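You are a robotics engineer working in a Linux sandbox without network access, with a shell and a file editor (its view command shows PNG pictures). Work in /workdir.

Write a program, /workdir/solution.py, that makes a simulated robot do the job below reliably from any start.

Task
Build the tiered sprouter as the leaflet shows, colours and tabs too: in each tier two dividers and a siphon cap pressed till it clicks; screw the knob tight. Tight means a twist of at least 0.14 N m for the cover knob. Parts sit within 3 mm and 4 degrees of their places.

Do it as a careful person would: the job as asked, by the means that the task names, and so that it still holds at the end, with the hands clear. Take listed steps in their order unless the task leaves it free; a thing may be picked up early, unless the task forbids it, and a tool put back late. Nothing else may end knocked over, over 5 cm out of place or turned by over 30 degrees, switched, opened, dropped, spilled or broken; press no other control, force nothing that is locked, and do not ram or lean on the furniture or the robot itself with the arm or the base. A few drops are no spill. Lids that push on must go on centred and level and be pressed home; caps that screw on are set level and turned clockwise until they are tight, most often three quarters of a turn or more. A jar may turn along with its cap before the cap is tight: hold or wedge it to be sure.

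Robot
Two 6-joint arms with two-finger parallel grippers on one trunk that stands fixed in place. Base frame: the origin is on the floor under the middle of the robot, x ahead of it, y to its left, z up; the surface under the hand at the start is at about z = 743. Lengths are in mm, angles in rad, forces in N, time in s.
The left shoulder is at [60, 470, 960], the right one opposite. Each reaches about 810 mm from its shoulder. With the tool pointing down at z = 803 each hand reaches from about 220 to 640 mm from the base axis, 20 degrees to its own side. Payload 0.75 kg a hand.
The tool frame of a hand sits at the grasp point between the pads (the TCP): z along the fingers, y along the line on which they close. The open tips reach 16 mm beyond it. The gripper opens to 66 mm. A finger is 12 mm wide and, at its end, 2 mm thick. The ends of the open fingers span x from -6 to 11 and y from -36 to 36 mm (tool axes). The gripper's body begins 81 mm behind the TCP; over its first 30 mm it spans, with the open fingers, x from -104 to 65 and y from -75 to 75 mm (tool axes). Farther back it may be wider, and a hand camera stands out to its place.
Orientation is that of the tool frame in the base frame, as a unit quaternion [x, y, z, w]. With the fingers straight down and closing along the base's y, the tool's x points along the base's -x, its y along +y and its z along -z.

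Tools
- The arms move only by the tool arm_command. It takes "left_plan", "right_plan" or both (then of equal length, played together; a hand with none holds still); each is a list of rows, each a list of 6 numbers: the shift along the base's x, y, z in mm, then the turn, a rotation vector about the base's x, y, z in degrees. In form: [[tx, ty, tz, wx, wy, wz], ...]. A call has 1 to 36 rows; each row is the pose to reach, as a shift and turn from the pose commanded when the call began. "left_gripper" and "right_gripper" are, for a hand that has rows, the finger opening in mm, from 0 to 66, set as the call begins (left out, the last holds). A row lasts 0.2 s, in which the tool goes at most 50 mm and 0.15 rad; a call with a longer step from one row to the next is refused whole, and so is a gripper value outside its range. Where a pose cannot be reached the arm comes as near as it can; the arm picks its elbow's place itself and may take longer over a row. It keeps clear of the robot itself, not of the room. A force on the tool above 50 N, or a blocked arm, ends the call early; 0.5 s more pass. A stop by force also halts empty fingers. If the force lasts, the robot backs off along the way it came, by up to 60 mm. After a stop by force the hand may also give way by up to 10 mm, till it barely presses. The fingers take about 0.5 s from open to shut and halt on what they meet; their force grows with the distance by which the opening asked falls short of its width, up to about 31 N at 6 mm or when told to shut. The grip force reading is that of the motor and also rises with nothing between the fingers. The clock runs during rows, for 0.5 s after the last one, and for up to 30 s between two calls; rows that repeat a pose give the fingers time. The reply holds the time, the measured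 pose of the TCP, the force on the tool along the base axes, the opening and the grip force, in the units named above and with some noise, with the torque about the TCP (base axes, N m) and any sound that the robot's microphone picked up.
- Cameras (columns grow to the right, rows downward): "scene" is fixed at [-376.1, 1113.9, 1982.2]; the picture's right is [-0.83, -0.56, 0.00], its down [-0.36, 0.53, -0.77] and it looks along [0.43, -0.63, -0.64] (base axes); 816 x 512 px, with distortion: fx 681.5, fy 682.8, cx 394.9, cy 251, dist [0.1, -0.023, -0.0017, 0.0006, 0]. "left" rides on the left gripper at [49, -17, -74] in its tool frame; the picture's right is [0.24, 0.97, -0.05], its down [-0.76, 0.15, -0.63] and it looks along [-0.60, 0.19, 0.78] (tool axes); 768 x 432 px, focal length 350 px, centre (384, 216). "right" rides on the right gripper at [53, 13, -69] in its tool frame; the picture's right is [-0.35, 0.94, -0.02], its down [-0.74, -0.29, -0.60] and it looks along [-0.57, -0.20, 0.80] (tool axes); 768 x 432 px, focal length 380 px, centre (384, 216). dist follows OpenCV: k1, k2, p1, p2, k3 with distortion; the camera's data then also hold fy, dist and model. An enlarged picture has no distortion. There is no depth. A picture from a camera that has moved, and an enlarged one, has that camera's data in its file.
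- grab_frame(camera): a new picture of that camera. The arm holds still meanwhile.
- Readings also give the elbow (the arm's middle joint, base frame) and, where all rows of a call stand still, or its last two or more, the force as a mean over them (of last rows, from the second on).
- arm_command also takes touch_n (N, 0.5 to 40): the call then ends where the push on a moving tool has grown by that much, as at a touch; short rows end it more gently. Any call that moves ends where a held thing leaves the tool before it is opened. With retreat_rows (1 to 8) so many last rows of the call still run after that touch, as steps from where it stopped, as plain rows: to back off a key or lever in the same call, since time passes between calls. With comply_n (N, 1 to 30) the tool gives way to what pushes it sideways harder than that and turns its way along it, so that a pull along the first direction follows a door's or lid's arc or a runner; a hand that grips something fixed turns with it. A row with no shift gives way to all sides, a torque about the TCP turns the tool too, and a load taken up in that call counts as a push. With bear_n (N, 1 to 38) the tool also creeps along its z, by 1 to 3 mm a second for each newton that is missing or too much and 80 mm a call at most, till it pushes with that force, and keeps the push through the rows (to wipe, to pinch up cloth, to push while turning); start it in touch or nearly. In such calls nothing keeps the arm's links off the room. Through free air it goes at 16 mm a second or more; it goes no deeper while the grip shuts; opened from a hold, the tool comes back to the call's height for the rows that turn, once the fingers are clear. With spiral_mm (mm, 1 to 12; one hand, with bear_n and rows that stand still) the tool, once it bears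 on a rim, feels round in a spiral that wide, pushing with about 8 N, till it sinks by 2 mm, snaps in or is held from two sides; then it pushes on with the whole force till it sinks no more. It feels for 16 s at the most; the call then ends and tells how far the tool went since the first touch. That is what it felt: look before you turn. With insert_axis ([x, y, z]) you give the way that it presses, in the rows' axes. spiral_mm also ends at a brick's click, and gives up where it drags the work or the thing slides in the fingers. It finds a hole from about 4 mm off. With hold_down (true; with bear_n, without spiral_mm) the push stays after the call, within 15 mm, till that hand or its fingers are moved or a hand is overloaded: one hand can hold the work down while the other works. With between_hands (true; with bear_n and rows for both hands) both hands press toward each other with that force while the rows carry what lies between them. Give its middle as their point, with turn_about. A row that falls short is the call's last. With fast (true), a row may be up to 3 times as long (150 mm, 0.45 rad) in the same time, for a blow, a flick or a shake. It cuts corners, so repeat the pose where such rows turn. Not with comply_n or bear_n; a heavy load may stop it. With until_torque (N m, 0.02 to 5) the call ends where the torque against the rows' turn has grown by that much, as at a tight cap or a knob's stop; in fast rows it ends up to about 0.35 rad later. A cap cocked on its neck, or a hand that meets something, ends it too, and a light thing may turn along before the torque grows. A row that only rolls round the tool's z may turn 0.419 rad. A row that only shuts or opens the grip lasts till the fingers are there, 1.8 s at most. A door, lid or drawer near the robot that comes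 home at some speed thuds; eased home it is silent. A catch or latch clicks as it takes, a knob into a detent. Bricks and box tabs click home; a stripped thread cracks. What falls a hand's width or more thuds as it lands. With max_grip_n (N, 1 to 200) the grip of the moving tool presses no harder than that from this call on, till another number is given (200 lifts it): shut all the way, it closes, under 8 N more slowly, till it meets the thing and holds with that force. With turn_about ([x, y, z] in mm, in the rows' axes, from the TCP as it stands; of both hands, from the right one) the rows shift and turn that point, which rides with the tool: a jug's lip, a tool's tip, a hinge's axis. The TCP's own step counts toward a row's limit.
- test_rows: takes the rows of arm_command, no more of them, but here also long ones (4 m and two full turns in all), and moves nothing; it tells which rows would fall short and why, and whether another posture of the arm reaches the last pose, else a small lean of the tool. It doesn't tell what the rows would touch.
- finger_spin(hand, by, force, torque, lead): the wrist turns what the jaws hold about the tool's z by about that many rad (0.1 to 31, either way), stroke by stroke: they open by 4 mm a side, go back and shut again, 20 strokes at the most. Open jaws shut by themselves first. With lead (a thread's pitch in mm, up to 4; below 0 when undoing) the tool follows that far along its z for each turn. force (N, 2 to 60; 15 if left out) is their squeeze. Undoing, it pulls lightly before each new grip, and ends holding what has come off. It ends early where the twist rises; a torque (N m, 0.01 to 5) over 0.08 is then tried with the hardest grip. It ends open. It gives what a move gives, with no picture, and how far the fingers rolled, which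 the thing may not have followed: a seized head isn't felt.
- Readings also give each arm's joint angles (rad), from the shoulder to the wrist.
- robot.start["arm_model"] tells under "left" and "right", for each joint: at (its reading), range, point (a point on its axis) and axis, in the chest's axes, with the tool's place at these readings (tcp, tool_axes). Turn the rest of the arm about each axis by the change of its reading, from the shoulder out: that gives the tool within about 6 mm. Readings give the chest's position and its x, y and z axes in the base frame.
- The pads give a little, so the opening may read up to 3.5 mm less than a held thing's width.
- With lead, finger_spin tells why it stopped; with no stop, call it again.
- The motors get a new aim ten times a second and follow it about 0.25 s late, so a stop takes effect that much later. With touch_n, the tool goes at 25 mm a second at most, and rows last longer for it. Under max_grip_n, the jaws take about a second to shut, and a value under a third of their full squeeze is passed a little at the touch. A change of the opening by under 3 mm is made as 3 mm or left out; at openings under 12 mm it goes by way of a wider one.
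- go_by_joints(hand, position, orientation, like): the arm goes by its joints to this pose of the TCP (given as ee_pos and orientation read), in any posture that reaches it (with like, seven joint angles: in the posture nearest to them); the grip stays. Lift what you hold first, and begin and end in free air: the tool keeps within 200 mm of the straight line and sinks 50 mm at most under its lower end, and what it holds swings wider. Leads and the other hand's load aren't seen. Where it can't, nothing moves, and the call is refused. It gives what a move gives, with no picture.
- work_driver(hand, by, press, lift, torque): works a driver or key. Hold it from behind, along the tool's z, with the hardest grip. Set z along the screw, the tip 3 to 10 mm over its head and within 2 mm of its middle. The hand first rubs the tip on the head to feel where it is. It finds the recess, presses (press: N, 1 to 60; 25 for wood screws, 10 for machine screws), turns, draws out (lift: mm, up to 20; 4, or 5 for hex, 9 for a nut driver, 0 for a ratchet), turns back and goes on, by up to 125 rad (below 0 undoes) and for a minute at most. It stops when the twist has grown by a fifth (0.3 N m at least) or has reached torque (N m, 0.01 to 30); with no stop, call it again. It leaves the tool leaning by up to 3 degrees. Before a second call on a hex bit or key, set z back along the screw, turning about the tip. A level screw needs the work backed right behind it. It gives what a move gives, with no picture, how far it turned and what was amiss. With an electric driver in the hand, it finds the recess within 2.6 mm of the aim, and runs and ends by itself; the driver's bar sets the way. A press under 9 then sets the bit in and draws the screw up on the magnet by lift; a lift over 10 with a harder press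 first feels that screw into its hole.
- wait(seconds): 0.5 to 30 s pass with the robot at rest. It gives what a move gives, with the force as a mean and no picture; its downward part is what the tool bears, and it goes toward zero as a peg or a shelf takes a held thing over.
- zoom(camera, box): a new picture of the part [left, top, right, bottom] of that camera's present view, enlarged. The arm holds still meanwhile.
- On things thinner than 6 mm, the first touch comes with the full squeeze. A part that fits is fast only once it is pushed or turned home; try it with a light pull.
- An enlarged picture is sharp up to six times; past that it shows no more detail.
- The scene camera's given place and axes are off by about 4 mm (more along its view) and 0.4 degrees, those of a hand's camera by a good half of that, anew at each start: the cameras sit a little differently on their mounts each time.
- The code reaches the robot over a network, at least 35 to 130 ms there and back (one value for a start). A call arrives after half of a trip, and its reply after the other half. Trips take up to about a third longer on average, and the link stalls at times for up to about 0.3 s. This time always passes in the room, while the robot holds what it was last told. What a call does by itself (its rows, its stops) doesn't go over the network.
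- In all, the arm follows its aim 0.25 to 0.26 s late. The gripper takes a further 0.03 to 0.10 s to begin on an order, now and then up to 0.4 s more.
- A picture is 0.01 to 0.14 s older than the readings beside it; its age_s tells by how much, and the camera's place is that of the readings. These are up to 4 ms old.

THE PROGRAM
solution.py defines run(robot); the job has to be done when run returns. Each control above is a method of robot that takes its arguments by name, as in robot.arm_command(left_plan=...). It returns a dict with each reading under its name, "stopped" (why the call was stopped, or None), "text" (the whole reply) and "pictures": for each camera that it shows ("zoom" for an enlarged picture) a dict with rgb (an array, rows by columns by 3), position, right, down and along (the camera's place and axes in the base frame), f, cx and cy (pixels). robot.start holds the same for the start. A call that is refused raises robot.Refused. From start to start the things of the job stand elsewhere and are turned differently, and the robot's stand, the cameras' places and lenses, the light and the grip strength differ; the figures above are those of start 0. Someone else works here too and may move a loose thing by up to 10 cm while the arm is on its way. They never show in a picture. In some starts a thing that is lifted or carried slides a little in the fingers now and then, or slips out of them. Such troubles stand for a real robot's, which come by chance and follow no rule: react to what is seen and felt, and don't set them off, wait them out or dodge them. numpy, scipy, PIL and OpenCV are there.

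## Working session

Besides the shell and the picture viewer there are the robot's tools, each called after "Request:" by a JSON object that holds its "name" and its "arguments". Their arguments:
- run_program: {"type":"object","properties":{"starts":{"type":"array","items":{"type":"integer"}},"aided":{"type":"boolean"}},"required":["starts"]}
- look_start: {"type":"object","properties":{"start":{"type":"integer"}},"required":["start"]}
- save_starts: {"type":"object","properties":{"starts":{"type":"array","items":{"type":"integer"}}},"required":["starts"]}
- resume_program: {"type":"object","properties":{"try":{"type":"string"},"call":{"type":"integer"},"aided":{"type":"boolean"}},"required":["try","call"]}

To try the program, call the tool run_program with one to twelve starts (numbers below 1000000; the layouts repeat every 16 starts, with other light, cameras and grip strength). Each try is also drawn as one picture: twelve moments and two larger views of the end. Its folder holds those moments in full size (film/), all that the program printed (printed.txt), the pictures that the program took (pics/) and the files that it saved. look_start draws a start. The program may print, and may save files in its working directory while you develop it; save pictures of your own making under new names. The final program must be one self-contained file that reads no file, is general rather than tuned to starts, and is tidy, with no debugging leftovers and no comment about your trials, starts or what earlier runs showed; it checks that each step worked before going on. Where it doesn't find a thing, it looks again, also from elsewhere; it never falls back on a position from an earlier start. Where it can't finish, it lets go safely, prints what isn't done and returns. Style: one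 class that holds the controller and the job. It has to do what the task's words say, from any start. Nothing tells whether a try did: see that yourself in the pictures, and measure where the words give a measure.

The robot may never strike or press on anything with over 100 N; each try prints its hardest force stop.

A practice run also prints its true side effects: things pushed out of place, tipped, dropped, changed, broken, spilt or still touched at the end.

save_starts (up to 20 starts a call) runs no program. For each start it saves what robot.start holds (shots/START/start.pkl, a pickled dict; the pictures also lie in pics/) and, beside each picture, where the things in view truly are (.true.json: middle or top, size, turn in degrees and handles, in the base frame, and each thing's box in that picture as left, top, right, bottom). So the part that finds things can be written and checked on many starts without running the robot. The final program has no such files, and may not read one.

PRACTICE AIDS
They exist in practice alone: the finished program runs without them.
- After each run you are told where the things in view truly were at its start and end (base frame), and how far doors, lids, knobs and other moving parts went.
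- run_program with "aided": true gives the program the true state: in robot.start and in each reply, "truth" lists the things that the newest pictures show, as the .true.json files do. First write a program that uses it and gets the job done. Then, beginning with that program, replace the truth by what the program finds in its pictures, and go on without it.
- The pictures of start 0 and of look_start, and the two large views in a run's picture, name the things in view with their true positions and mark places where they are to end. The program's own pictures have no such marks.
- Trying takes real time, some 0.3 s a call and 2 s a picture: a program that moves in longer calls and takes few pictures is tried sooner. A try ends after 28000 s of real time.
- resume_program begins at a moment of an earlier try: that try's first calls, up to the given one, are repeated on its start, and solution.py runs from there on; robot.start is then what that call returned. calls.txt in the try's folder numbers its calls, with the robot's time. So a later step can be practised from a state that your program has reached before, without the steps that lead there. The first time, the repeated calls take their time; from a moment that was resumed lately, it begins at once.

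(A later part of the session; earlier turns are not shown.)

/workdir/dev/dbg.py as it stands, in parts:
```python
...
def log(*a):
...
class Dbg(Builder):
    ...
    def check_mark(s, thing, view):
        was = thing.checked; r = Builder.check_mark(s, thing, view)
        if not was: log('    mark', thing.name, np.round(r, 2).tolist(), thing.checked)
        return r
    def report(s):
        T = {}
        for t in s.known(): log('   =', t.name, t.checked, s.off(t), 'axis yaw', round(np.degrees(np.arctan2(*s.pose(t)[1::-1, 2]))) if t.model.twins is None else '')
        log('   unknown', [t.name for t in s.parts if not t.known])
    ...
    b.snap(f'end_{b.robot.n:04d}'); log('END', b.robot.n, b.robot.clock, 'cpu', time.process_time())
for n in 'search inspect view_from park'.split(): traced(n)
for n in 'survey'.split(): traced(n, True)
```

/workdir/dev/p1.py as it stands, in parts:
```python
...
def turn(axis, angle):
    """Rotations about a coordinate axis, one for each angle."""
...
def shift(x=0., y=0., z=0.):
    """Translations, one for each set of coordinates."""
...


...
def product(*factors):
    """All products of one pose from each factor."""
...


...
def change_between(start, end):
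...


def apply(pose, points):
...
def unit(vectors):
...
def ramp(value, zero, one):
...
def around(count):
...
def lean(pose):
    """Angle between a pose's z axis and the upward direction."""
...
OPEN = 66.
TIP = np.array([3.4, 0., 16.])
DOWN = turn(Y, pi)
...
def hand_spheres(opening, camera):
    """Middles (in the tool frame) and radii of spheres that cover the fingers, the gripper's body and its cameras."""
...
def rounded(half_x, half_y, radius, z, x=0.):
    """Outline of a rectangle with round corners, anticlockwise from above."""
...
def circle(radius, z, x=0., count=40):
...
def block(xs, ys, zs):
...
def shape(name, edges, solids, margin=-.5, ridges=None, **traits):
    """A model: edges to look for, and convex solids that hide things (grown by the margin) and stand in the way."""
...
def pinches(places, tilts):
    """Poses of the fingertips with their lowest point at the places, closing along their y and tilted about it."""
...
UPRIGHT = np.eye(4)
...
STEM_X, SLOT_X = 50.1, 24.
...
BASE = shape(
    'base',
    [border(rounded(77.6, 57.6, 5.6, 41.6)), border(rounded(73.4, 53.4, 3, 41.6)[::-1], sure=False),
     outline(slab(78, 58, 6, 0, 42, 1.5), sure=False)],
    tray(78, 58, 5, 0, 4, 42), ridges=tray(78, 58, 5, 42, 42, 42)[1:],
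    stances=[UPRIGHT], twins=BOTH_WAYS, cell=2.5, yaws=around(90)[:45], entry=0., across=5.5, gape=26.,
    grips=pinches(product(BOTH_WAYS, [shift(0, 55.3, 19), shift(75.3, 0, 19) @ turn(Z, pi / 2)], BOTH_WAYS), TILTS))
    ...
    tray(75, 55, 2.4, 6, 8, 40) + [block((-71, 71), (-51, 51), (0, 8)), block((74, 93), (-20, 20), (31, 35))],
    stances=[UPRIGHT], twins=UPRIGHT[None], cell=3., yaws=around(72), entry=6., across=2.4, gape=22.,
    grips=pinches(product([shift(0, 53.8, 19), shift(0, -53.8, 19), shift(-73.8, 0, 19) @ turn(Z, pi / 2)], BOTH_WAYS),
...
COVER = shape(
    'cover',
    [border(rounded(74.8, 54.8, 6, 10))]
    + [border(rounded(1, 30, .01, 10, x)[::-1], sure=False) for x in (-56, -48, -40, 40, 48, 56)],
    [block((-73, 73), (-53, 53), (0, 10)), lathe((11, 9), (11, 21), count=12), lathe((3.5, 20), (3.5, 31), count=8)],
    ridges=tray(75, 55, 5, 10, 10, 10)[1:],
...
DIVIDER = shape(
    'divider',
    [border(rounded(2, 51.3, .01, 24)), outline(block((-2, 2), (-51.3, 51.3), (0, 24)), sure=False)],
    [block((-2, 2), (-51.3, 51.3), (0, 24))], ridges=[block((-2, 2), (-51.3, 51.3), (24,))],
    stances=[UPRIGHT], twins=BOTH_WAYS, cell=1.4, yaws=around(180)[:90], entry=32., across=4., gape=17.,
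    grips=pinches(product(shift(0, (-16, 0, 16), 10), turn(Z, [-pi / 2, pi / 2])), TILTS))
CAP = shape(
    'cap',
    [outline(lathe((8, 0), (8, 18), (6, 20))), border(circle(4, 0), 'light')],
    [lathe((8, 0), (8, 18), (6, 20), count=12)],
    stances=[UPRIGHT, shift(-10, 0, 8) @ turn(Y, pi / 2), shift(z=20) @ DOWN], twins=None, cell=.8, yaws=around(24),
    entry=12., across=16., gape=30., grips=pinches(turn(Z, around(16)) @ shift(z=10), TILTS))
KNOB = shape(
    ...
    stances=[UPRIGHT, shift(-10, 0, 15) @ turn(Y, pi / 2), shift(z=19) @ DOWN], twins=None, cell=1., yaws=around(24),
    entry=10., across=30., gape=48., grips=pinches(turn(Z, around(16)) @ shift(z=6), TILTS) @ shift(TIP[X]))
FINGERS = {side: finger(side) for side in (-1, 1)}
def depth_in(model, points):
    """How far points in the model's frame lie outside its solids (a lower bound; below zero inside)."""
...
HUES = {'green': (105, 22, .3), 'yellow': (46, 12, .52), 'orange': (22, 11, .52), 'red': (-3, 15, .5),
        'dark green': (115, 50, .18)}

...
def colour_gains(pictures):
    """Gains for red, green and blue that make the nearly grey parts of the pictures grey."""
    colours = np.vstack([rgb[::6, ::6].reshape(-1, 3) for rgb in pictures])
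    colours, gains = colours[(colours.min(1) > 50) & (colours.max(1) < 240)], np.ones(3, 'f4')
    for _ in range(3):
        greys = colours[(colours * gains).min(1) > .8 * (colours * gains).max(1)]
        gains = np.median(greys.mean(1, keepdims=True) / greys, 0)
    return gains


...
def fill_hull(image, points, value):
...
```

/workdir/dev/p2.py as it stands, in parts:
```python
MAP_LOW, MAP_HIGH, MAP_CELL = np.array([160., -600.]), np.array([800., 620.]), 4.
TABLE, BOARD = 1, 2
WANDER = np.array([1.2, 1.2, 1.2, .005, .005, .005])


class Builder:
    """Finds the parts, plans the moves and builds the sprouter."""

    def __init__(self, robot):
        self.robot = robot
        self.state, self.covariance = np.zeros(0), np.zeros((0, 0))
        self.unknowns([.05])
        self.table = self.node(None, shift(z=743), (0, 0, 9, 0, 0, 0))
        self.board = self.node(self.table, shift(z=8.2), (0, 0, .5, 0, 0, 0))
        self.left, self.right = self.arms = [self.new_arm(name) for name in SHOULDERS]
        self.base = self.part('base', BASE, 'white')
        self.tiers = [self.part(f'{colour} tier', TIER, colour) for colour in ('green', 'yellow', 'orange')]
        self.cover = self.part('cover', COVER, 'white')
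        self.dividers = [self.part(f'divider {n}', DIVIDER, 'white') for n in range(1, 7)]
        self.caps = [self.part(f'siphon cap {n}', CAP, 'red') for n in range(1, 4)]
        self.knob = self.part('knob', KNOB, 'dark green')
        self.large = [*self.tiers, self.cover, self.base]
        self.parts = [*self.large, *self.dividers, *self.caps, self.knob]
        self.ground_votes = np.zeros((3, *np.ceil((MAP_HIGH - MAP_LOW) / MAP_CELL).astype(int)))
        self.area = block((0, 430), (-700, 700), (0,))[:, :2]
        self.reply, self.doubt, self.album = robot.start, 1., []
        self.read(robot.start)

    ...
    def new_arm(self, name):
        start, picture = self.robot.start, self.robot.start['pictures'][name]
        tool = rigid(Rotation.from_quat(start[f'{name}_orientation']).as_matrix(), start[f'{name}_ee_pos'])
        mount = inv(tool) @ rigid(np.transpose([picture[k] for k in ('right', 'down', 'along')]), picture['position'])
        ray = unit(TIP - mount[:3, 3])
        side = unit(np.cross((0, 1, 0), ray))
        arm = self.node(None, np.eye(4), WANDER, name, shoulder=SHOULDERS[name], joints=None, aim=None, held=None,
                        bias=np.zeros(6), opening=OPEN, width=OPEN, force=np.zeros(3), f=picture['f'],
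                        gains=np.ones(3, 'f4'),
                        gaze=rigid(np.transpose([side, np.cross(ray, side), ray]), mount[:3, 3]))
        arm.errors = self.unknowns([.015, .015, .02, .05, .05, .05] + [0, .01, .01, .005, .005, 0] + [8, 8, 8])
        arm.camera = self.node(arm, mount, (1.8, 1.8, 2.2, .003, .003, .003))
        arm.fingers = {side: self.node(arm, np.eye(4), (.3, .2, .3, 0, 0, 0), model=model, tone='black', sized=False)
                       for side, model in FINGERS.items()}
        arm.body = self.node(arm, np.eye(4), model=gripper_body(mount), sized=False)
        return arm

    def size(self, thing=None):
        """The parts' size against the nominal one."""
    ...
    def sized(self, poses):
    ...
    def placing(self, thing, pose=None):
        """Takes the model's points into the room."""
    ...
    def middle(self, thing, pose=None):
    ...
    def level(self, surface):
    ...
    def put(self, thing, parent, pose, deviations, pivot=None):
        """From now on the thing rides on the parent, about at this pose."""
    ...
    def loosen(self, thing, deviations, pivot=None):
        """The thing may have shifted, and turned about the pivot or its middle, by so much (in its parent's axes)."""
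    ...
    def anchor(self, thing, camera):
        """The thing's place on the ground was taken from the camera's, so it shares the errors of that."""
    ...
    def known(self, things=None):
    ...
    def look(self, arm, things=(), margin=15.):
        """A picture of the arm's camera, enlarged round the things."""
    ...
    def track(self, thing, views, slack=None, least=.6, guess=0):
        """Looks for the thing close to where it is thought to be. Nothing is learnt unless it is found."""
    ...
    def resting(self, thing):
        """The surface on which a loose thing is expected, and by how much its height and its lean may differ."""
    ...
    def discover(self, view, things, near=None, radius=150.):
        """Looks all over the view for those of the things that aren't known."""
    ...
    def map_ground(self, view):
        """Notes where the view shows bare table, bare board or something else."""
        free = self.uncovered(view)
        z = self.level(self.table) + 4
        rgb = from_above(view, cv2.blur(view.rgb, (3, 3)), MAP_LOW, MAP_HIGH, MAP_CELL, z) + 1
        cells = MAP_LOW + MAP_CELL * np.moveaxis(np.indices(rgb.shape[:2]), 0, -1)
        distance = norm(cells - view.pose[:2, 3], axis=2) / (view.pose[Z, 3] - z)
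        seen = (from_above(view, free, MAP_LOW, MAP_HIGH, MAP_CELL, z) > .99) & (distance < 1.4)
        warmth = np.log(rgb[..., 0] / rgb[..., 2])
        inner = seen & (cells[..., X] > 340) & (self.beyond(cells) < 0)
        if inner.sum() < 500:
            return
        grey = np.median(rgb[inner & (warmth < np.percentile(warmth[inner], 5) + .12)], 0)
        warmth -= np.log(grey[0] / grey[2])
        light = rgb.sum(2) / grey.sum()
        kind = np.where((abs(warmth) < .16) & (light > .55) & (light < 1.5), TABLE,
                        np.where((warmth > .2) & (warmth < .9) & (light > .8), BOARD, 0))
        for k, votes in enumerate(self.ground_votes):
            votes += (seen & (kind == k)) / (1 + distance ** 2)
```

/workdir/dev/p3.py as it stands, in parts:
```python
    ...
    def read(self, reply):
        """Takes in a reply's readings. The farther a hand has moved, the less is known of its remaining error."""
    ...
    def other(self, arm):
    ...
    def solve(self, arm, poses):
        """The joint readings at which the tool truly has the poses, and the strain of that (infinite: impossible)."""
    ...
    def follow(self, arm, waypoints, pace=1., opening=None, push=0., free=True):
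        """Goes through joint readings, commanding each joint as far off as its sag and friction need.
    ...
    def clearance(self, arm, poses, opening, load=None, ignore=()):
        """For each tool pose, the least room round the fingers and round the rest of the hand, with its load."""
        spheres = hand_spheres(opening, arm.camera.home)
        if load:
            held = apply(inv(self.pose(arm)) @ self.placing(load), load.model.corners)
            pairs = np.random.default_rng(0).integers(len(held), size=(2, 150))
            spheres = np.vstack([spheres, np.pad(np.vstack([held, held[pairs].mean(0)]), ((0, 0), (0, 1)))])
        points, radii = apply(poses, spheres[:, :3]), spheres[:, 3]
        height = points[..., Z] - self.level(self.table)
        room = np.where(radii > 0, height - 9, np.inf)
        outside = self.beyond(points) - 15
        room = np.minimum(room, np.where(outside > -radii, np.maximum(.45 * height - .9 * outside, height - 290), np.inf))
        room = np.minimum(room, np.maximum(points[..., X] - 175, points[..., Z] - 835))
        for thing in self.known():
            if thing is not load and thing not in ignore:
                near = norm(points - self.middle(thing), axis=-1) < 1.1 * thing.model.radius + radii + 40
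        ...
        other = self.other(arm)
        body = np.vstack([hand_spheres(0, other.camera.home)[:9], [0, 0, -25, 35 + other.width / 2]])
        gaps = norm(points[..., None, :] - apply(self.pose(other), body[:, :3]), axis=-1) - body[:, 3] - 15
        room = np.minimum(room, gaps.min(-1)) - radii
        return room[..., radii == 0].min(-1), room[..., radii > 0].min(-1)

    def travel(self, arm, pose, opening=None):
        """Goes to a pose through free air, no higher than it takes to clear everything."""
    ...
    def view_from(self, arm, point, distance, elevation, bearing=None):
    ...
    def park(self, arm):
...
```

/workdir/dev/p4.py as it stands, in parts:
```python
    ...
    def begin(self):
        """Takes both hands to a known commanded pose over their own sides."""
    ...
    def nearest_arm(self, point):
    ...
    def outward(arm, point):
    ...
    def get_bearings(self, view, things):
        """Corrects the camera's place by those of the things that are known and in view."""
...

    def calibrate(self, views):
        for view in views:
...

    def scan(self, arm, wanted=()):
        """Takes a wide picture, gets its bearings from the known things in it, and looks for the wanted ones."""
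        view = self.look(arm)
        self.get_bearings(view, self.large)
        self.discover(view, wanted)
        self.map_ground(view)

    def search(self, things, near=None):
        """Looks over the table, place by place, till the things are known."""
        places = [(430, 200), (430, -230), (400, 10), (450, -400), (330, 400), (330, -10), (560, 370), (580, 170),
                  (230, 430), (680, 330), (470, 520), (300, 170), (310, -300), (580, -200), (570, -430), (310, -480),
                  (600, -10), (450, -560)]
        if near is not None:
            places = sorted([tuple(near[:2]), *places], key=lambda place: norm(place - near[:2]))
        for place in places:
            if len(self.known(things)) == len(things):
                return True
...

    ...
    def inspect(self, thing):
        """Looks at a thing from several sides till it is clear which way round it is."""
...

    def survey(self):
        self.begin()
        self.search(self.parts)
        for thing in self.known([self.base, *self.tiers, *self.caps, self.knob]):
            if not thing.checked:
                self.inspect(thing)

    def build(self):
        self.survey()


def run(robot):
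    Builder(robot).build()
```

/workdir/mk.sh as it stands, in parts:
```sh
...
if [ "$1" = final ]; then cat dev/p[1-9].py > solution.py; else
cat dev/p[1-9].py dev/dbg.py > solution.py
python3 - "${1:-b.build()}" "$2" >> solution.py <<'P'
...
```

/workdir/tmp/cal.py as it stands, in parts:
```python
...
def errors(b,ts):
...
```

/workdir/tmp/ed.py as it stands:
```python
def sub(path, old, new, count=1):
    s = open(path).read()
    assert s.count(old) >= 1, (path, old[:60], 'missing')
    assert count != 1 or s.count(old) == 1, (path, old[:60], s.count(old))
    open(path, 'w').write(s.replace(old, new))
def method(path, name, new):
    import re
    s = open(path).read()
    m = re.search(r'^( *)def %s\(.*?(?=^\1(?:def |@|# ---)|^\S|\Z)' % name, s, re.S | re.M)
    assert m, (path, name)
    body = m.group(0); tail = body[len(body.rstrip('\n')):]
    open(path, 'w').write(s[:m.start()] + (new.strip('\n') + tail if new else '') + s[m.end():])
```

View /workdir/tmp/a.png

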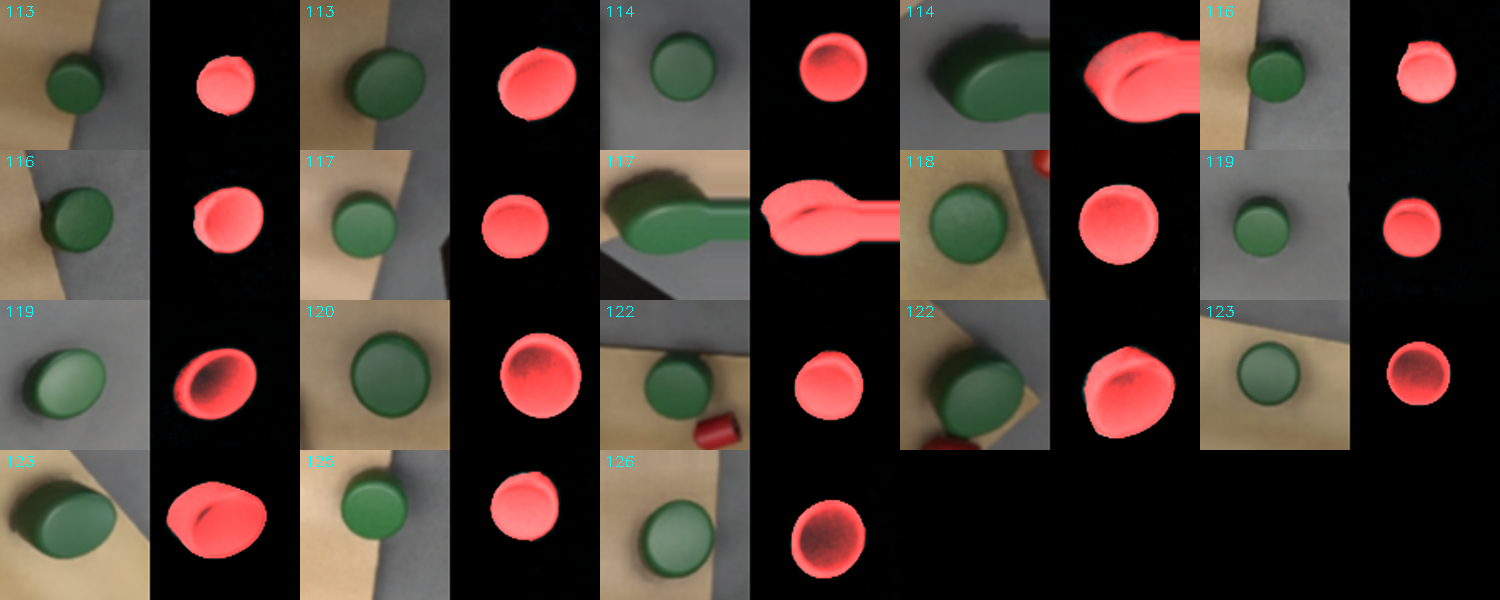

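```bash
cd /workdir && python3 - <<'E'
import sys; sys.path.insert(0,'tmp')
from ed import *
p='dev/p1.py'
sub(p,"(115, 50, .18)","(115, 50, .14)")
sub(p,"entry=0.,","pauses=(),")
sub(p,"yaws=around(72), entry=6.,","yaws=around(72), pauses=(9,),")
sub(p,"entry=6.,","pauses=(9,),")
sub(p,"entry=32.,","pauses=(35, 21),")
sub(p,"entry=12.,","pauses=(15,),")
sub(p,"entry=10.,","pauses=(13,),")
p='dev/p2.py'
sub(p,"gains=np.ones(3, 'f4'),","gains=colour_gains([picture['rgb']]),")
sub(p,"self.area = block((0, 430), (-700, 700), (0,))[:, :2]","self.area = block((420, 430), (-200, 200), (0,))[:, :2]")
sub(p,"TABLE, BOARD = 1, 2\n","TABLE, BOARD = 1, 2\nFORECOURT = block((0, 430), (-700, 700), (0,))[:, :2]\n")
sub(p,"        cells = MAP_LOW + MAP_CELL * np.moveaxis(np.indices(rgb.shape[:2]), 0, -1)\n","")
sub(p,"norm(cells - view","norm(CELLS - view")
sub(p,"inner = seen & (cells[..., X] > 340) & (self.beyond(cells) < 0)","inner = seen & (CELLS[..., X] > 340) & (self.beyond(CELLS) < 60)")
sub(p,"TABLE, BOARD = 1, 2\n","CELLS = np.dstack(np.meshgrid(*map(np.arange, MAP_LOW, MAP_HIGH, [MAP_CELL] * 2), indexing='ij'))\nTABLE, BOARD = 1, 2\n")
sub(p,"np.zeros((3, *np.ceil((MAP_HIGH - MAP_LOW) / MAP_CELL).astype(int)))","np.zeros((3, *CELLS.shape[:2]))")
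sub('dev/p1.py',"colours = np.vstack([rgb[::6, ::6].reshape(-1, 3) for rgb in pictures])","colours = np.vstack([np.asarray(rgb, 'f4')[::6, ::6].reshape(-1, 3) for rgb in pictures])")
sub('dev/p1.py',"        gains = np.median(greys.mean(1, keepdims=True) / greys, 0)\n","        if len(greys) > 200:\n            gains = np.median(greys.mean(1, keepdims=True) / greys, 0)\n")
p='dev/p3.py'
method(p,'beyond','''
    def beyond(self, points, *more):
        """How far points lie beyond the area over which the parts are spread, widened to take in some more corners."""
        corners = [apply(self.placing(t), t.model.corners)[:, :2] for t in self.known() if t.parent not in self.arms]
        corners = np.vstack([self.area, *corners])
        self.area = corners[ConvexHull(corners).vertices]
        sides = ConvexHull(np.vstack([self.area, *more])).equations
        return (points[..., :2] @ sides[:, :2].T + sides[:, 2]).max(-1)

    @staticmethod
    def distance_to(mask, points):
        """How far points lie from the cells of the ground map that the mask marks."""
        distances = MAP_CELL * (cv2.distanceTransform((~mask).astype('u1'), cv2.DIST_L2, 5) - .5)
        cells = np.clip(np.rint((points[..., :2] - MAP_LOW) / MAP_CELL), 0, np.array(mask.shape) - 1).astype(int)
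        return distances[cells[..., X], cells[..., Y]]
''')
sub(p,"        room = np.where(radii > 0, height - 9, np.inf)\n        outside = self.beyond(points) - 15\n","""        beside = np.where(height < 6, self.distance_to(self.ground_votes.argmax(0) == BOARD, points), np.inf)
        room = np.where(radii > 0, height - 9, beside)
        outside = self.beyond(points, FORECOURT) - 15
""")
sub(p,'''        body = np.vstack([hand_spheres(0, other.camera.home)[:9], [0, 0, -25, 35 + other.width / 2]])
        gaps = norm(points[..., None, :] - apply(self.pose(other), body[:, :3]), axis=-1) - body[:, 3] - 15
        room = np.minimum(room, gaps.min(-1)) - radii
''','''        if other not in ignore:
            body = np.vstack([hand_spheres(0, other.camera.home)[:9], [0, 0, -25, 35 + other.width / 2]])
            gaps = norm(points[..., None, :] - apply(self.pose(other), body[:, :3]), axis=-1) - body[:, 3] - 15
            room = np.minimum(room, gaps.min(-1))
        room -= radii
''')
p='dev/p4.py'
method(p,'calibrate','')
method(p,'scan','''
    def scan(self, arm, wanted=()):
        """Takes a wide picture, gets its bearings from the known things in it, and looks for the wanted ones."""
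        view = self.look(arm)
        if self.doubt > 1:
            self.album.append(view)
            for finger in arm.fingers.values():
                self.track(finger, [view])
        self.study(view, wanted)

    def study(self, view, wanted):
        self.get_bearings(view, self.large)
        self.discover(view, wanted)
        if self.doubt == 1:
            self.map_ground(view)
''')
sub(p,'''        places = [(430, 200), (430, -230), (400, 10), (450, -400), (330, 400), (330, -10), (560, 370), (580, 170),
                  (230, 430), (680, 330), (470, 520), (300, 170), (310, -300), (580, -200), (570, -430), (310, -480),
                  (600, -10), (450, -560)]
        if near is not None:
            places = sorted([tuple(near[:2]), *places], key=lambda place: norm(place - near[:2]))
''','')
sub(p,"def search(self, things, near=None):","def search(self, things, places):")
s=open(p).read(); s=s[:s.index('    def survey')]+'''    def survey(self):
        """Finds all parts. Views of the large ones from several sides tell the parts' size and the arms' errors."""
        self.doubt = 4
        self.search(self.large, MIDDLE_PLACES + LEFT_PLACES + RIGHT_PLACES)
        for arm in self.arms:
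            self.park(self.other(arm))
            for thing in self.known(self.large):
                point = self.middle(thing)
                if thing is self.base or self.nearest_arm(point) is arm:
                    for swing, distance in ((-.9, 300), (.9, 250)):
                        if self.view_from(arm, point, distance, 60, self.outward(arm, point) + swing):
                            self.scan(arm, self.large)
            if self.view_from(arm, (330, 0, self.level(self.table)), 330, 65):
                self.scan(arm)
        latest = self.reply
        for self.doubt in (2, 1):
            for view in self.album:
                self.read(view.reply)
                self.study(view, ())
        self.read(latest)
        for arm in self.arms:
            arm.gains = arm.gains * colour_gains([view.rgb for view in self.album if view.arm is arm])
        self.album.clear()
        self.search(self.dividers, RIGHT_PLACES + MIDDLE_PLACES + LEFT_PLACES)
        self.search([*self.caps, self.knob], LEFT_PLACES + MIDDLE_PLACES + RIGHT_PLACES)

    def find(self, thing):
        """Looks for a thing that isn't known, first where it was last, and makes sure which way round it is."""
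        if not thing.known:
            near = self.middle(thing)[:2]
            places = sorted(MIDDLE_PLACES + LEFT_PLACES + RIGHT_PLACES, key=lambda place: norm(place - near))
            self.search([thing], [near] * thing.disturbed + places)
        return thing.known and (thing.checked or thing.model in (COVER, DIVIDER) or self.inspect(thing))

    def lose(self, thing):
        """The thing isn't where it was thought to be."""
        self.put(thing, self.table, self.pose(thing), (1, 1, 1, 0, 0, 0))
        thing.known, thing.checked, thing.disturbed = False, False, True
'''
open(p,'w').write(s)
sub('dev/p2.py',"WANDER =","""MIDDLE_PLACES = [(400, 220), (400, -240), (420, 10), (540, 220), (540, -220), (310, 250), (310, -270), (330, -10),
                 (580, -10)]
LEFT_PLACES = [(340, 390), (560, 370), (230, 430), (680, 300), (470, 520), (300, 170), (450, 330)]
RIGHT_PLACES = [(430, -410), (560, -390), (320, -450), (450, -540), (450, -300)]
WANDER =""")
E
cat > dev/p5.py <<'E'

    # ------------------------------------------------------------ choosing grips and places

    def holds(self, thing):
        """Ways to take a thing as it lies: tool poses in its frame, and the width that each spans."""
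        model, pose = thing.model, self.pose(thing)
        if model.twins is not None or lean(pose) < .3:
            return self.sized(model.grips) @ shift(*-TIP), np.full(len(model.grips), model.across * self.size())
        tilts = np.arange(-45, 46, 7.5)
        heading = np.arctan2(pose[Y, Z], pose[X, Z])
        yaws = around(16 if lean(pose) > 2.8 else 4 if abs(lean(pose) - pi / 2) < .3 else 2)
        tips = shift((5 * abs(np.sin(radians(tilts))) - 6) * np.tan(radians(tilts))) @ pinches(shift(z=-6), tilts)
        grips = product(inv(pose) @ shift(*self.middle(thing)), turn(Z, heading + yaws), tips @ shift(*-TIP))
        return grips, np.where(abs(grips[:, Z, Y]) > .7, model.height, model.across) * self.size()

    @staticmethod
    def in_hand(thing, grips):
        """The grips, with a round thing's frame turned about its axis so that it lines up with the fingers."""
        if thing.model.twins is not None:
            return grips
        roll = np.where(abs(grips[:, Z, Y]) > .7, np.arctan2(grips[:, Y, Z], grips[:, X, Z]),
                        np.arctan2(-grips[:, X, Y], grips[:, Y, Y]))
        return turn(Z, -roll) @ grips

    def effort(self, arm, poses):
        """The cost of holding the tool at the poses and a little above them."""
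        return (self.solve(arm, poses)[1] + self.solve(arm, shift(z=45) @ poses)[1]) / 2 + 2 * (pi - lean(poses)) ** 2

    def crowding(self, arm, poses, opening, thing):
        fingers, body = self.clearance(arm, poses, opening, ignore=[thing, self.other(arm)])
        return (np.maximum(7 - fingers, 0) / 4) ** 3 + (np.maximum(16 - body, 0) / 8) ** 3

    def plan(self, thing, goals, costs=0., limit=25.):
        """The cheapest way to carry the thing to one of the goal poses, or None."""
        takes, widths = self.holds(thing)
        grips, best = self.in_hand(thing, takes), Record(cost=limit, arm=None)
        gapes = widths + thing.model.gape - thing.model.across
        for arm, gape in [(arm, gape) for arm in self.arms for gape in set(gapes)]:
            taking = np.where(gapes == gape, self.effort(arm, self.pose(thing) @ takes), np.inf)
            usable = np.flatnonzero(taking < best.cost)
            taking[usable] += self.crowding(arm, self.pose(thing) @ takes[usable], gape, thing)
            usable = np.argsort(taking)[:min((taking < best.cost).sum(), 12000 // len(goals))]
            leaves = product(goals, grips[usable])
            totals = self.effort(arm, leaves) + (np.resize(costs, len(goals))[:, None] + taking[usable]).ravel()
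            for batch in np.array_split(np.argsort(totals), len(totals) // 60 + 1):
                if not len(batch) or totals[batch[0]] >= best.cost:
                    break
                totals[batch] += self.crowding(arm, leaves[batch], gape, thing)
                if totals[batch].min() < best.cost:
                    goal, grip = divmod(batch[totals[batch].argmin()], len(usable))
                    best = Record(cost=totals[batch].min(), arm=arm, thing=thing, goal=goals[goal], gape=gape,
                                  take=takes[usable[grip]], grip=grips[usable[grip]], width=widths[usable[grip]])
        return best if best.arm else None

    def room_round(self, points, but):
        """How far points lie, seen from above, from all known things but one."""
        taken = np.zeros(CELLS.shape[:2], 'u1')
        for thing in self.known():
            if thing is not but:
                fill_hull(taken, ((apply(self.placing(thing), thing.model.corners)[:, :2] - MAP_LOW) / MAP_CELL)[:, ::-1], 1)
        return self.distance_to(taken > 0, points)

    def free_spots(self, thing, arms):
        """A few places on even, bare ground in easy reach of the arms."""
        kinds = self.ground_votes.argmax(0)
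        even = np.maximum(self.distance_to(kinds != TABLE, CELLS), self.distance_to(kinds != BOARD, CELLS))
        cost = (6 * ramp(even, 30, 8) ** 2 + 3 * ramp(self.room_round(CELLS, thing), 90, 0) ** 2
                + 9 * ramp(self.beyond(CELLS), 0, 60) ** 2 + norm(CELLS - self.middle(thing)[:2], axis=2) / 400)
        for arm in arms:
            cost += ((norm(CELLS - arm.shoulder[:2], axis=2) - 390) / 130) ** 2
        cost[even < 10] = np.inf
        spots, costs = [], []
        while len(spots) < 5 and np.isfinite(cost).any():
            cell = np.unravel_index(cost.argmin(), cost.shape)
            spots.append(shift(*CELLS[cell], self.level(self.board if kinds[cell] == BOARD else self.table)))
            costs.append(cost[cell])
            cost[norm(CELLS - CELLS[cell], axis=2) < 45] = np.inf
        return np.reshape(spots, (-1, 4, 4)), np.array(costs)

    def site_cost(self, poses):
        """How awkward it would be for the arms to build on a base at these poses."""
        left, right = (poses[:, :2, 3] - arm.shoulder[:2] for arm in self.arms)
        crosswise = abs((unit(right) * poses[:, :2, X]).sum(1))
        rim = apply(self.placing(self.base, poses), np.vstack([rounded(78, 58, 6, 0)[::4], circle(58, 0, count=4)]))
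        return ((np.maximum(norm(left, axis=1) - 510, 0) / 35) ** 2 + (np.maximum(norm(right, axis=1) - 560, 0) / 70) ** 2
                + (np.maximum(norm(right, axis=1) - 540, 0) * crosswise / 25) ** 2
                + 4 * ramp(self.room_round(rim, self.base).min(1), 35, 0) ** 2)

    def sites(self):
        """Poses for the base on bare table, and their costs."""
        here = self.pose(self.base)
        under = depth_in(BASE, apply(inv(self.placing(self.base)), np.dstack([CELLS, CELLS[..., 0] * 0 + here[Z, 3]]))) < 10
        blocked = (self.ground_votes.argmax(0) != TABLE) & ~under | (self.ground_votes.argmax(0) == BOARD) & ~under
        blocked = cv2.morphologyEx(blocked.astype('u1'), cv2.MORPH_OPEN, np.ones((5, 5))) > 0
        poses = product(shift(*np.meshgrid(np.arange(280, 520, 10), np.arange(-100, 130, 10)), here[Z, 3]),
                        turn(Z, around(24)))
        corners = apply(self.placing(self.base, poses), block(np.linspace(-78, 78, 9), np.linspace(-58, 58, 7), (0,)))
        costs = (self.site_cost(poses) + 20 * ramp(self.distance_to(blocked, corners).min(1), 14, -2) ** 2
                 + 20 * ramp(self.beyond(poses[:, :3, 3]), -55, -20) ** 2
                 + norm(poses[:, :3, 3] - here[:3, 3], axis=1) / 200 + .3 * (1 - poses[:, :3, X] @ here[:3, X]))
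        order = np.argsort(costs)[:40]
        return poses[order], costs[order]

    # ------------------------------------------------------------ handling

    def make_way(self, arm, pose):
        """Takes the other hand away if it is near the pose."""
        if norm(apply(self.pose(self.other(arm)), (0, 0, -90))[:2] - apply(pose, (0, 0, -90))[:2]) < 200:
            self.park(self.other(arm))

    def pick(self, move):
        """Takes the thing and lifts it. False if it has gone from its place or isn't in the fingers."""
        arm, thing = move.arm, move.thing
        self.make_way(arm, self.pose(thing) @ move.take)
        self.travel(arm, shift(z=55) @ self.pose(thing) @ move.take, OPEN)
        for height in (24, 0):
            if not self.track(thing, [self.look(arm, [thing])], (1.5, 1.5, .3, 0, 0, .02), .5):
                self.lose(thing)
                return False
            self.glide(arm, shift(z=height) @ self.pose(thing) @ move.take, tries=3, tolerance=.8, opening=move.gape)
        self.grip(arm, 0)
        if abs(arm.width - move.width) > max(2, .15 * move.width):
            self.grip(arm, move.gape)
            self.glide(arm, shift(z=40) @ self.pose(arm))
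            self.lose(thing)
            return False
        arm.held = move.thing
        self.put(thing, arm, self.pose(arm) @ inv(move.grip), (1.5, .4, 2, .03, .04, .02), apply(self.pose(arm), TIP))
        self.glide(arm, shift(z=30) @ self.pose(arm))
        return self.holding(move)

    def holding(self, move):
        """Whether the thing is still between the fingers."""
        if move.arm.held and move.arm.width < .5 * move.width:
            move.arm.held = None
            self.lose(move.thing)
        return move.arm.held is not None

    def carrying(self, move, pose):
        """The tool's pose that gives the held thing this one."""
        return pose @ inv(self.pose(move.thing)) @ self.pose(move.arm)

    def let_go(self, move, parent, pose, deviations):
        arm = move.arm
        self.follow(arm, [arm.joints], free=False)
        self.grip(arm, move.gape)
        arm.held = None
        self.put(move.thing, parent, pose, deviations)
        self.glide(arm, shift(z=45) @ self.pose(arm))

    def set_down(self, move, rest):
        """Puts the held thing on the ground at the goal, from where it settles into the resting pose."""
        arm, thing = move.arm, move.thing
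        self.make_way(arm, self.carrying(move, move.goal))
        self.travel(arm, self.carrying(move, shift(z=18) @ move.goal))
        if not self.holding(move):
            return False
        self.track(thing, [self.look(arm, [thing])], SLIDE)
        self.glide(arm, self.carrying(move, shift(z=6) @ move.goal))
        self.glide(arm, self.carrying(move, shift(z=-1.5) @ move.goal), .1, free=False)
        surface, rise, tipped = self.resting(thing)
        self.let_go(move, surface, rest, (3, 3, min(rise, 1.5), .005, .005, .05))
        self.anchor(thing, arm.camera)
        self.grip(arm, OPEN)
        if not self.track(thing, [self.look(arm, [thing])], least=.7):
            self.lose(thing)
        return thing.known

    def watch(self, move, support):
        """Measures with both cameras how the thing stands to its support."""
        views = [self.look(arm, [support, move.thing], 8) for arm in (self.other(move.arm), move.arm)]
        self.loosen(self.base, (.5, .5, 0, 0, 0, .005))
        if not self.track(support, views, least=.45):
            return False
        return any(self.track(move.thing, views, factor * SLIDE, .5) for factor in (1, 5))

    def lower(self, move, support, place):
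        """Brings the held thing down to its place on the support, correcting it before each narrow part of the way."""
        arm, thing = move.arm, move.thing

        def goal(height):
            return self.pose(support) @ shift(z=height * self.size()) @ place

        self.travel(arm, self.carrying(move, goal(thing.model.pauses[0] + 14)))
        for height in thing.model.pauses:
            for attempt in range(7):
                if not (self.holding(move) and self.watch(move, support)):
                    return False
                miss = change_between(self.pose(thing), goal(height))
                aside = norm(miss[:2]) + thing.model.radius * abs(miss[5]) / 2
                if aside < .5 + .1 * attempt and abs(miss[Z]) < 2 and norm(miss[3:5]) < .025:
                    break
                self.glide(arm, self.carrying(move, goal(height)), .15, tries=3, tolerance=.4)
        self.glide(arm, self.carrying(move, goal(0)), .08, push=4, free=False)
        return self.holding(move) and self.watch(move, support)

    def misfit(self, thing, support, place):
        """How far the thing is from its place, and by what angle."""
        miss = change_between(self.pose(thing), self.pose(support) @ place)
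        return norm(miss[:3]), norm(miss[3:5] if thing.model.twins is None else miss[3:])

    def seat(self, move, support):
        """Sets the held thing into its place and lets it go. Tells whether it then sits right."""
        arm, thing = move.arm, move.thing
        for _ in range(4):
            lowered = self.lower(move, support, move.place)
            if not arm.held:
                return False
            if lowered and self.misfit(thing, support, move.place)[0] < (7 if thing.model is CAP else 2.5):
                break
            self.glide(arm, shift(z=thing.model.pauses[0] + 8) @ self.pose(arm), .15)
        else:
            raise GiveUp(f'the {thing.name} does not go in')
        if thing.model is CAP:
            for push in (12, 20, 28, 34):
                self.follow(arm, [arm.joints], push=push, free=False)
                if 'click' in self.reply['text']:
                    break
        self.let_go(move, support, self.pose(support) @ move.place, (.7, .7, .7, .008, .008, .008))
        self.grip(arm, OPEN)
        self.watch(move, support)
        distance, angle = self.misfit(thing, support, move.place)
        return distance < 2 and angle < .05
E
cat > dev/p6.py <<'E'

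    # ------------------------------------------------------------ the job

    def place_base(self):
        """Moves the base, if need be, to where both hands can work on it."""
        for _ in range(5):
            if not self.find(self.base):
                continue
            sites, costs = self.sites()
            if self.site_cost(self.pose(self.base)[None])[0] < costs[0] + .5:
                return
            move = self.plan(self.base, sites, costs)
            if not move or (self.pick(move) and self.set_down(move, move.goal)):
                return
        raise GiveUp('the base was not found')

    def restage(self, thing):
        """Moves a round thing to a handy spot: upright if it can be, else lying so that it can be stood up next."""
        arm = self.nearest_arm(self.middle(thing))
        spots, costs = self.free_spots(thing, [arm])
        leans = radians([0, -8, 8, -16, 16, -90, 90, -105, 105])
        goals = product(spots, turn(Z, around(12)), turn(Y, leans))
        lying = lean(goals) > 1
        stances = np.where(lying[:, None, None], turn(Y, np.resize(np.sign(leans) * pi / 2, len(goals))), UPRIGHT)
        rests = goals @ turn(Y, -np.resize(leans, len(goals))) @ stances
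        for poses in (goals, rests):
            poses[:, Z, 3] += poses[:, Z, 3] - apply(self.placing(thing, poses), thing.model.corners)[..., Z].min(1)
        pointing = (unit(goals[:, :2, 3] - arm.shoulder[:2]) * goals[:, :2, Z]).sum(1)
        costs = np.repeat(costs, 12 * len(leans)) + 15 * (lean(goals) - lean(rests)) ** 2 + lying * (9 + pointing)
        move = self.plan(thing, goals, costs, 50)
        if not move:
            raise GiveUp(f'the {thing.name} cannot be reached')
        if self.pick(move):
            self.set_down(move, rests[abs(goals - move.goal).sum((1, 2)).argmin()])

    def add(self, choices, support, place):
        """Fits one of the choices at a place on the support."""
        for _ in range(8):
            loose = [thing for thing in choices if not thing.fitted]
            moves = []
            for thing in self.known(loose) or loose[:1]:
                if self.find(thing) and lean(self.pose(thing)) < .3:
                    twins = turn(Z, around(24)) if thing.model.twins is None else thing.model.twins
                    moves.append(self.plan(thing, self.pose(support) @ self.sized(place) @ twins))
            move = min(filter(None, moves), key=lambda move: move.cost, default=None)
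            if not move:
                for thing in self.known(loose)[:1]:
                    self.restage(thing)
                continue
            move.place = inv(self.pose(support)) @ move.goal
            watcher, point = self.other(move.arm), apply(self.placing(support), (0, 0, 35))
            self.make_way(watcher, shift(*point) @ DOWN)
            self.view_from(watcher, point, 290, 42, self.outward(watcher, point))
            self.track(support, [self.look(watcher, [support])])
            if self.pick(move) and self.seat(move, support):
                move.thing.fitted = True
                return
        raise GiveUp(f'the {choices[0].model.name} could not be fitted')

    def steps(self):
        support, place = self.base, shift(z=36)
        for tier in self.tiers:
            yield [tier], support, place
            yield self.dividers, tier, shift(-SLOT_X, 0, 8)
            yield self.dividers, tier, shift(SLOT_X, 0, 8)
            yield self.caps, tier, shift(STEM_X, 0, 10)
            support, place = tier, shift(z=34) @ turn(Z, pi)
        yield [self.cover], support, place

    def build(self):
        self.begin()
        self.survey()
        self.place_base()
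        for step in self.steps():
            self.add(*step)


def run(robot):
    Builder(robot).build()
E
python3 - <<'E'
import sys; sys.path.insert(0,'/workdir/tmp')
from ed import *
sub('dev/p2.py','''

class Builder:''','''SLIDE = np.array([.5, .15, .5, .006, .02, .006])


class GiveUp(Exception):
    """The job cannot go on."""


class Builder:''')
p='dev/dbg.py'
sub(p,"for n in 'search inspect view_from park'.split()","for n in 'search inspect view_from park pick set_down lower let_go lose restage'.split()")
sub(p,"for n in 'survey'.split()","for n in 'survey place_base add seat'.split()")
sub(p,"    def report(s):","""    def plan(s, thing, goals, *a):
        t0 = time.process_time(); m = Builder.plan(s, thing, goals, *a)
        if m: log(f'    plan {thing.name}: {m.arm.name} cost {m.cost:.1f} tilts {180 - np.degrees(lean(s.pose(thing) @ m.take)):.0f} {180 - np.degrees(lean(m.goal @ m.grip)):.0f} w {m.width:.1f} goal {m.goal[:3, 3].round()} lean {np.degrees(lean(m.goal)):.0f} yaw {np.degrees(np.arctan2(m.goal[1, 0], m.goal[0, 0])):.0f} cpu {time.process_time() - t0:.1f}')
        else: log('    plan', thing.name, None)
        return m
    def glide(s, arm, pose, *a, **k):
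        n = s.robot.n; r = Builder.glide(s, arm, pose, *a, **k); m = change_between(pose, s.pose(arm))
        log(f'    glide x{s.robot.n - n} off {m[:3]} {np.degrees(m[3:])} F {arm.force} w {arm.width}')
        return r
    def watch(s, move, support):
        r = Builder.watch(s, move, support); m = change_between(move.place, inv(s.pose(support)) @ s.pose(move.thing))
        log(f'    watch {r} off {m[:3]} {np.degrees(m[3:])} inhand {s.state[move.thing.at] * np.repeat([1, 57.3], 3)}')
        return r
    def report(s):""")
sub(p,"        if not was: log(","        if not was and thing.checked: log(")
E
./mk.sh "b.begin(); b.survey(); b.report(); b.place_base()
for st in list(b.steps())[:4]: b.add(*st)"
```

```text
(no output)
```

Request:
{"name": "run_program", "arguments": {"starts": [0], "aided": true}}

```text
start 0: the program ran to its end; ended at 295 s after 143 calls; force stops 0; side effects: none; picture: runs/015_start0/film.png
truly, at the start (base frame, mm): sprouter base middle [462.0, 69.0, 765.0], turned 125.0 degrees; green tier middle [489.0, 279.0, 772.0], turned 101.0 degrees; bed divider middle [414.0, -337.0, 764.0], turned 106.0 degrees; bed divider middle [419.0, -367.0, 764.0], turned 97.0 degrees; yellow tier middle [376.0, -219.0, 772.0], turned 115.0 degrees; bed divider middle [417.0, -414.0, 764.0], turned 99.0 degrees; bed divider middle [555.0, -330.0, 764.0], turned 99.0 degrees; orange tier middle [534.0, -190.0, 772.0], turned -73.0 degrees; bed divider middle [554.0, -377.0, 764.0], turned 105.0 degrees; bed divider middle [570.0, -402.0, 764.0], turned 101.0 degrees; sprouter cover middle [358.0, 253.0, 767.0], turned -78.0 degrees; siphon cap middle [483.0, 399.0, 760.0], turned -14.0 degrees; siphon cap middle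 [481.0, 463.0, 760.0], turned 129.0 degrees; siphon cap middle [340.0, 431.0, 760.0], turned -74.0 degrees; cover knob middle [285.0, 352.0, 761.0], turned -162.0 degrees; divider board middle [467.0, -269.0, 753.0], turned -81.0 degrees
truly, at the end (base frame, mm): sprouter base middle [387.0, 44.0, 765.0], turned 123.0 degrees; green tier middle [489.0, 279.0, 772.0], turned 101.0 degrees; bed divider middle [414.0, -337.0, 764.0], turned 106.0 degrees; bed divider middle [419.0, -367.0, 764.0], turned 97.0 degrees; yellow tier middle [376.0, -219.0, 772.0], turned 115.0 degrees; bed divider middle [417.0, -414.0, 764.0], turned 99.0 degrees; bed divider middle [555.0, -330.0, 764.0], turned 99.0 degrees; orange tier middle [534.0, -190.0, 772.0], turned -73.0 degrees; bed divider middle [554.0, -377.0, 764.0], turned 105.0 degrees; bed divider middle [570.0, -402.0, 764.0], turned 101.0 degrees; sprouter cover middle [358.0, 253.0, 767.0], turned -78.0 degrees; siphon cap middle [483.0, 399.0, 760.0], turned -14.0 degrees; siphon cap middle [481.0, 463.0, 760.0], turned 129.0 degrees; siphon cap middle [340.0, 431.0, 760.0], turned -74.0 degrees; cover knob middle [285.0, 352.0, 761.0], turned -162.0 degrees; siphon board middle [413.0, 315.0, 748.0], turned -79.0 degrees
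solution.py:987: RuntimeWarning: overflow encountered in multiply
  distances = MAP_CELL * (cv2.distanceTransform((~mask).astype('u1'), cv2.DIST_L2, 5) - .5)
Traceback (most recent call last):
  File "solution.py", line 1598, in run
    try: exec(MAIN, {**globals(), "b": b})
         ~~~~^^^^^^^^^^^^^^^^^^^^^^^^^^^^^
  File "<string>", line 1, in <module>
  File "solution.py", line 1583, in g
    r = f(s, *a, **k)
  File "solution.py", line 1439, in place_base
    raise GiveUp('the base was not found')
<run_path>.GiveUp: the base was not found
```

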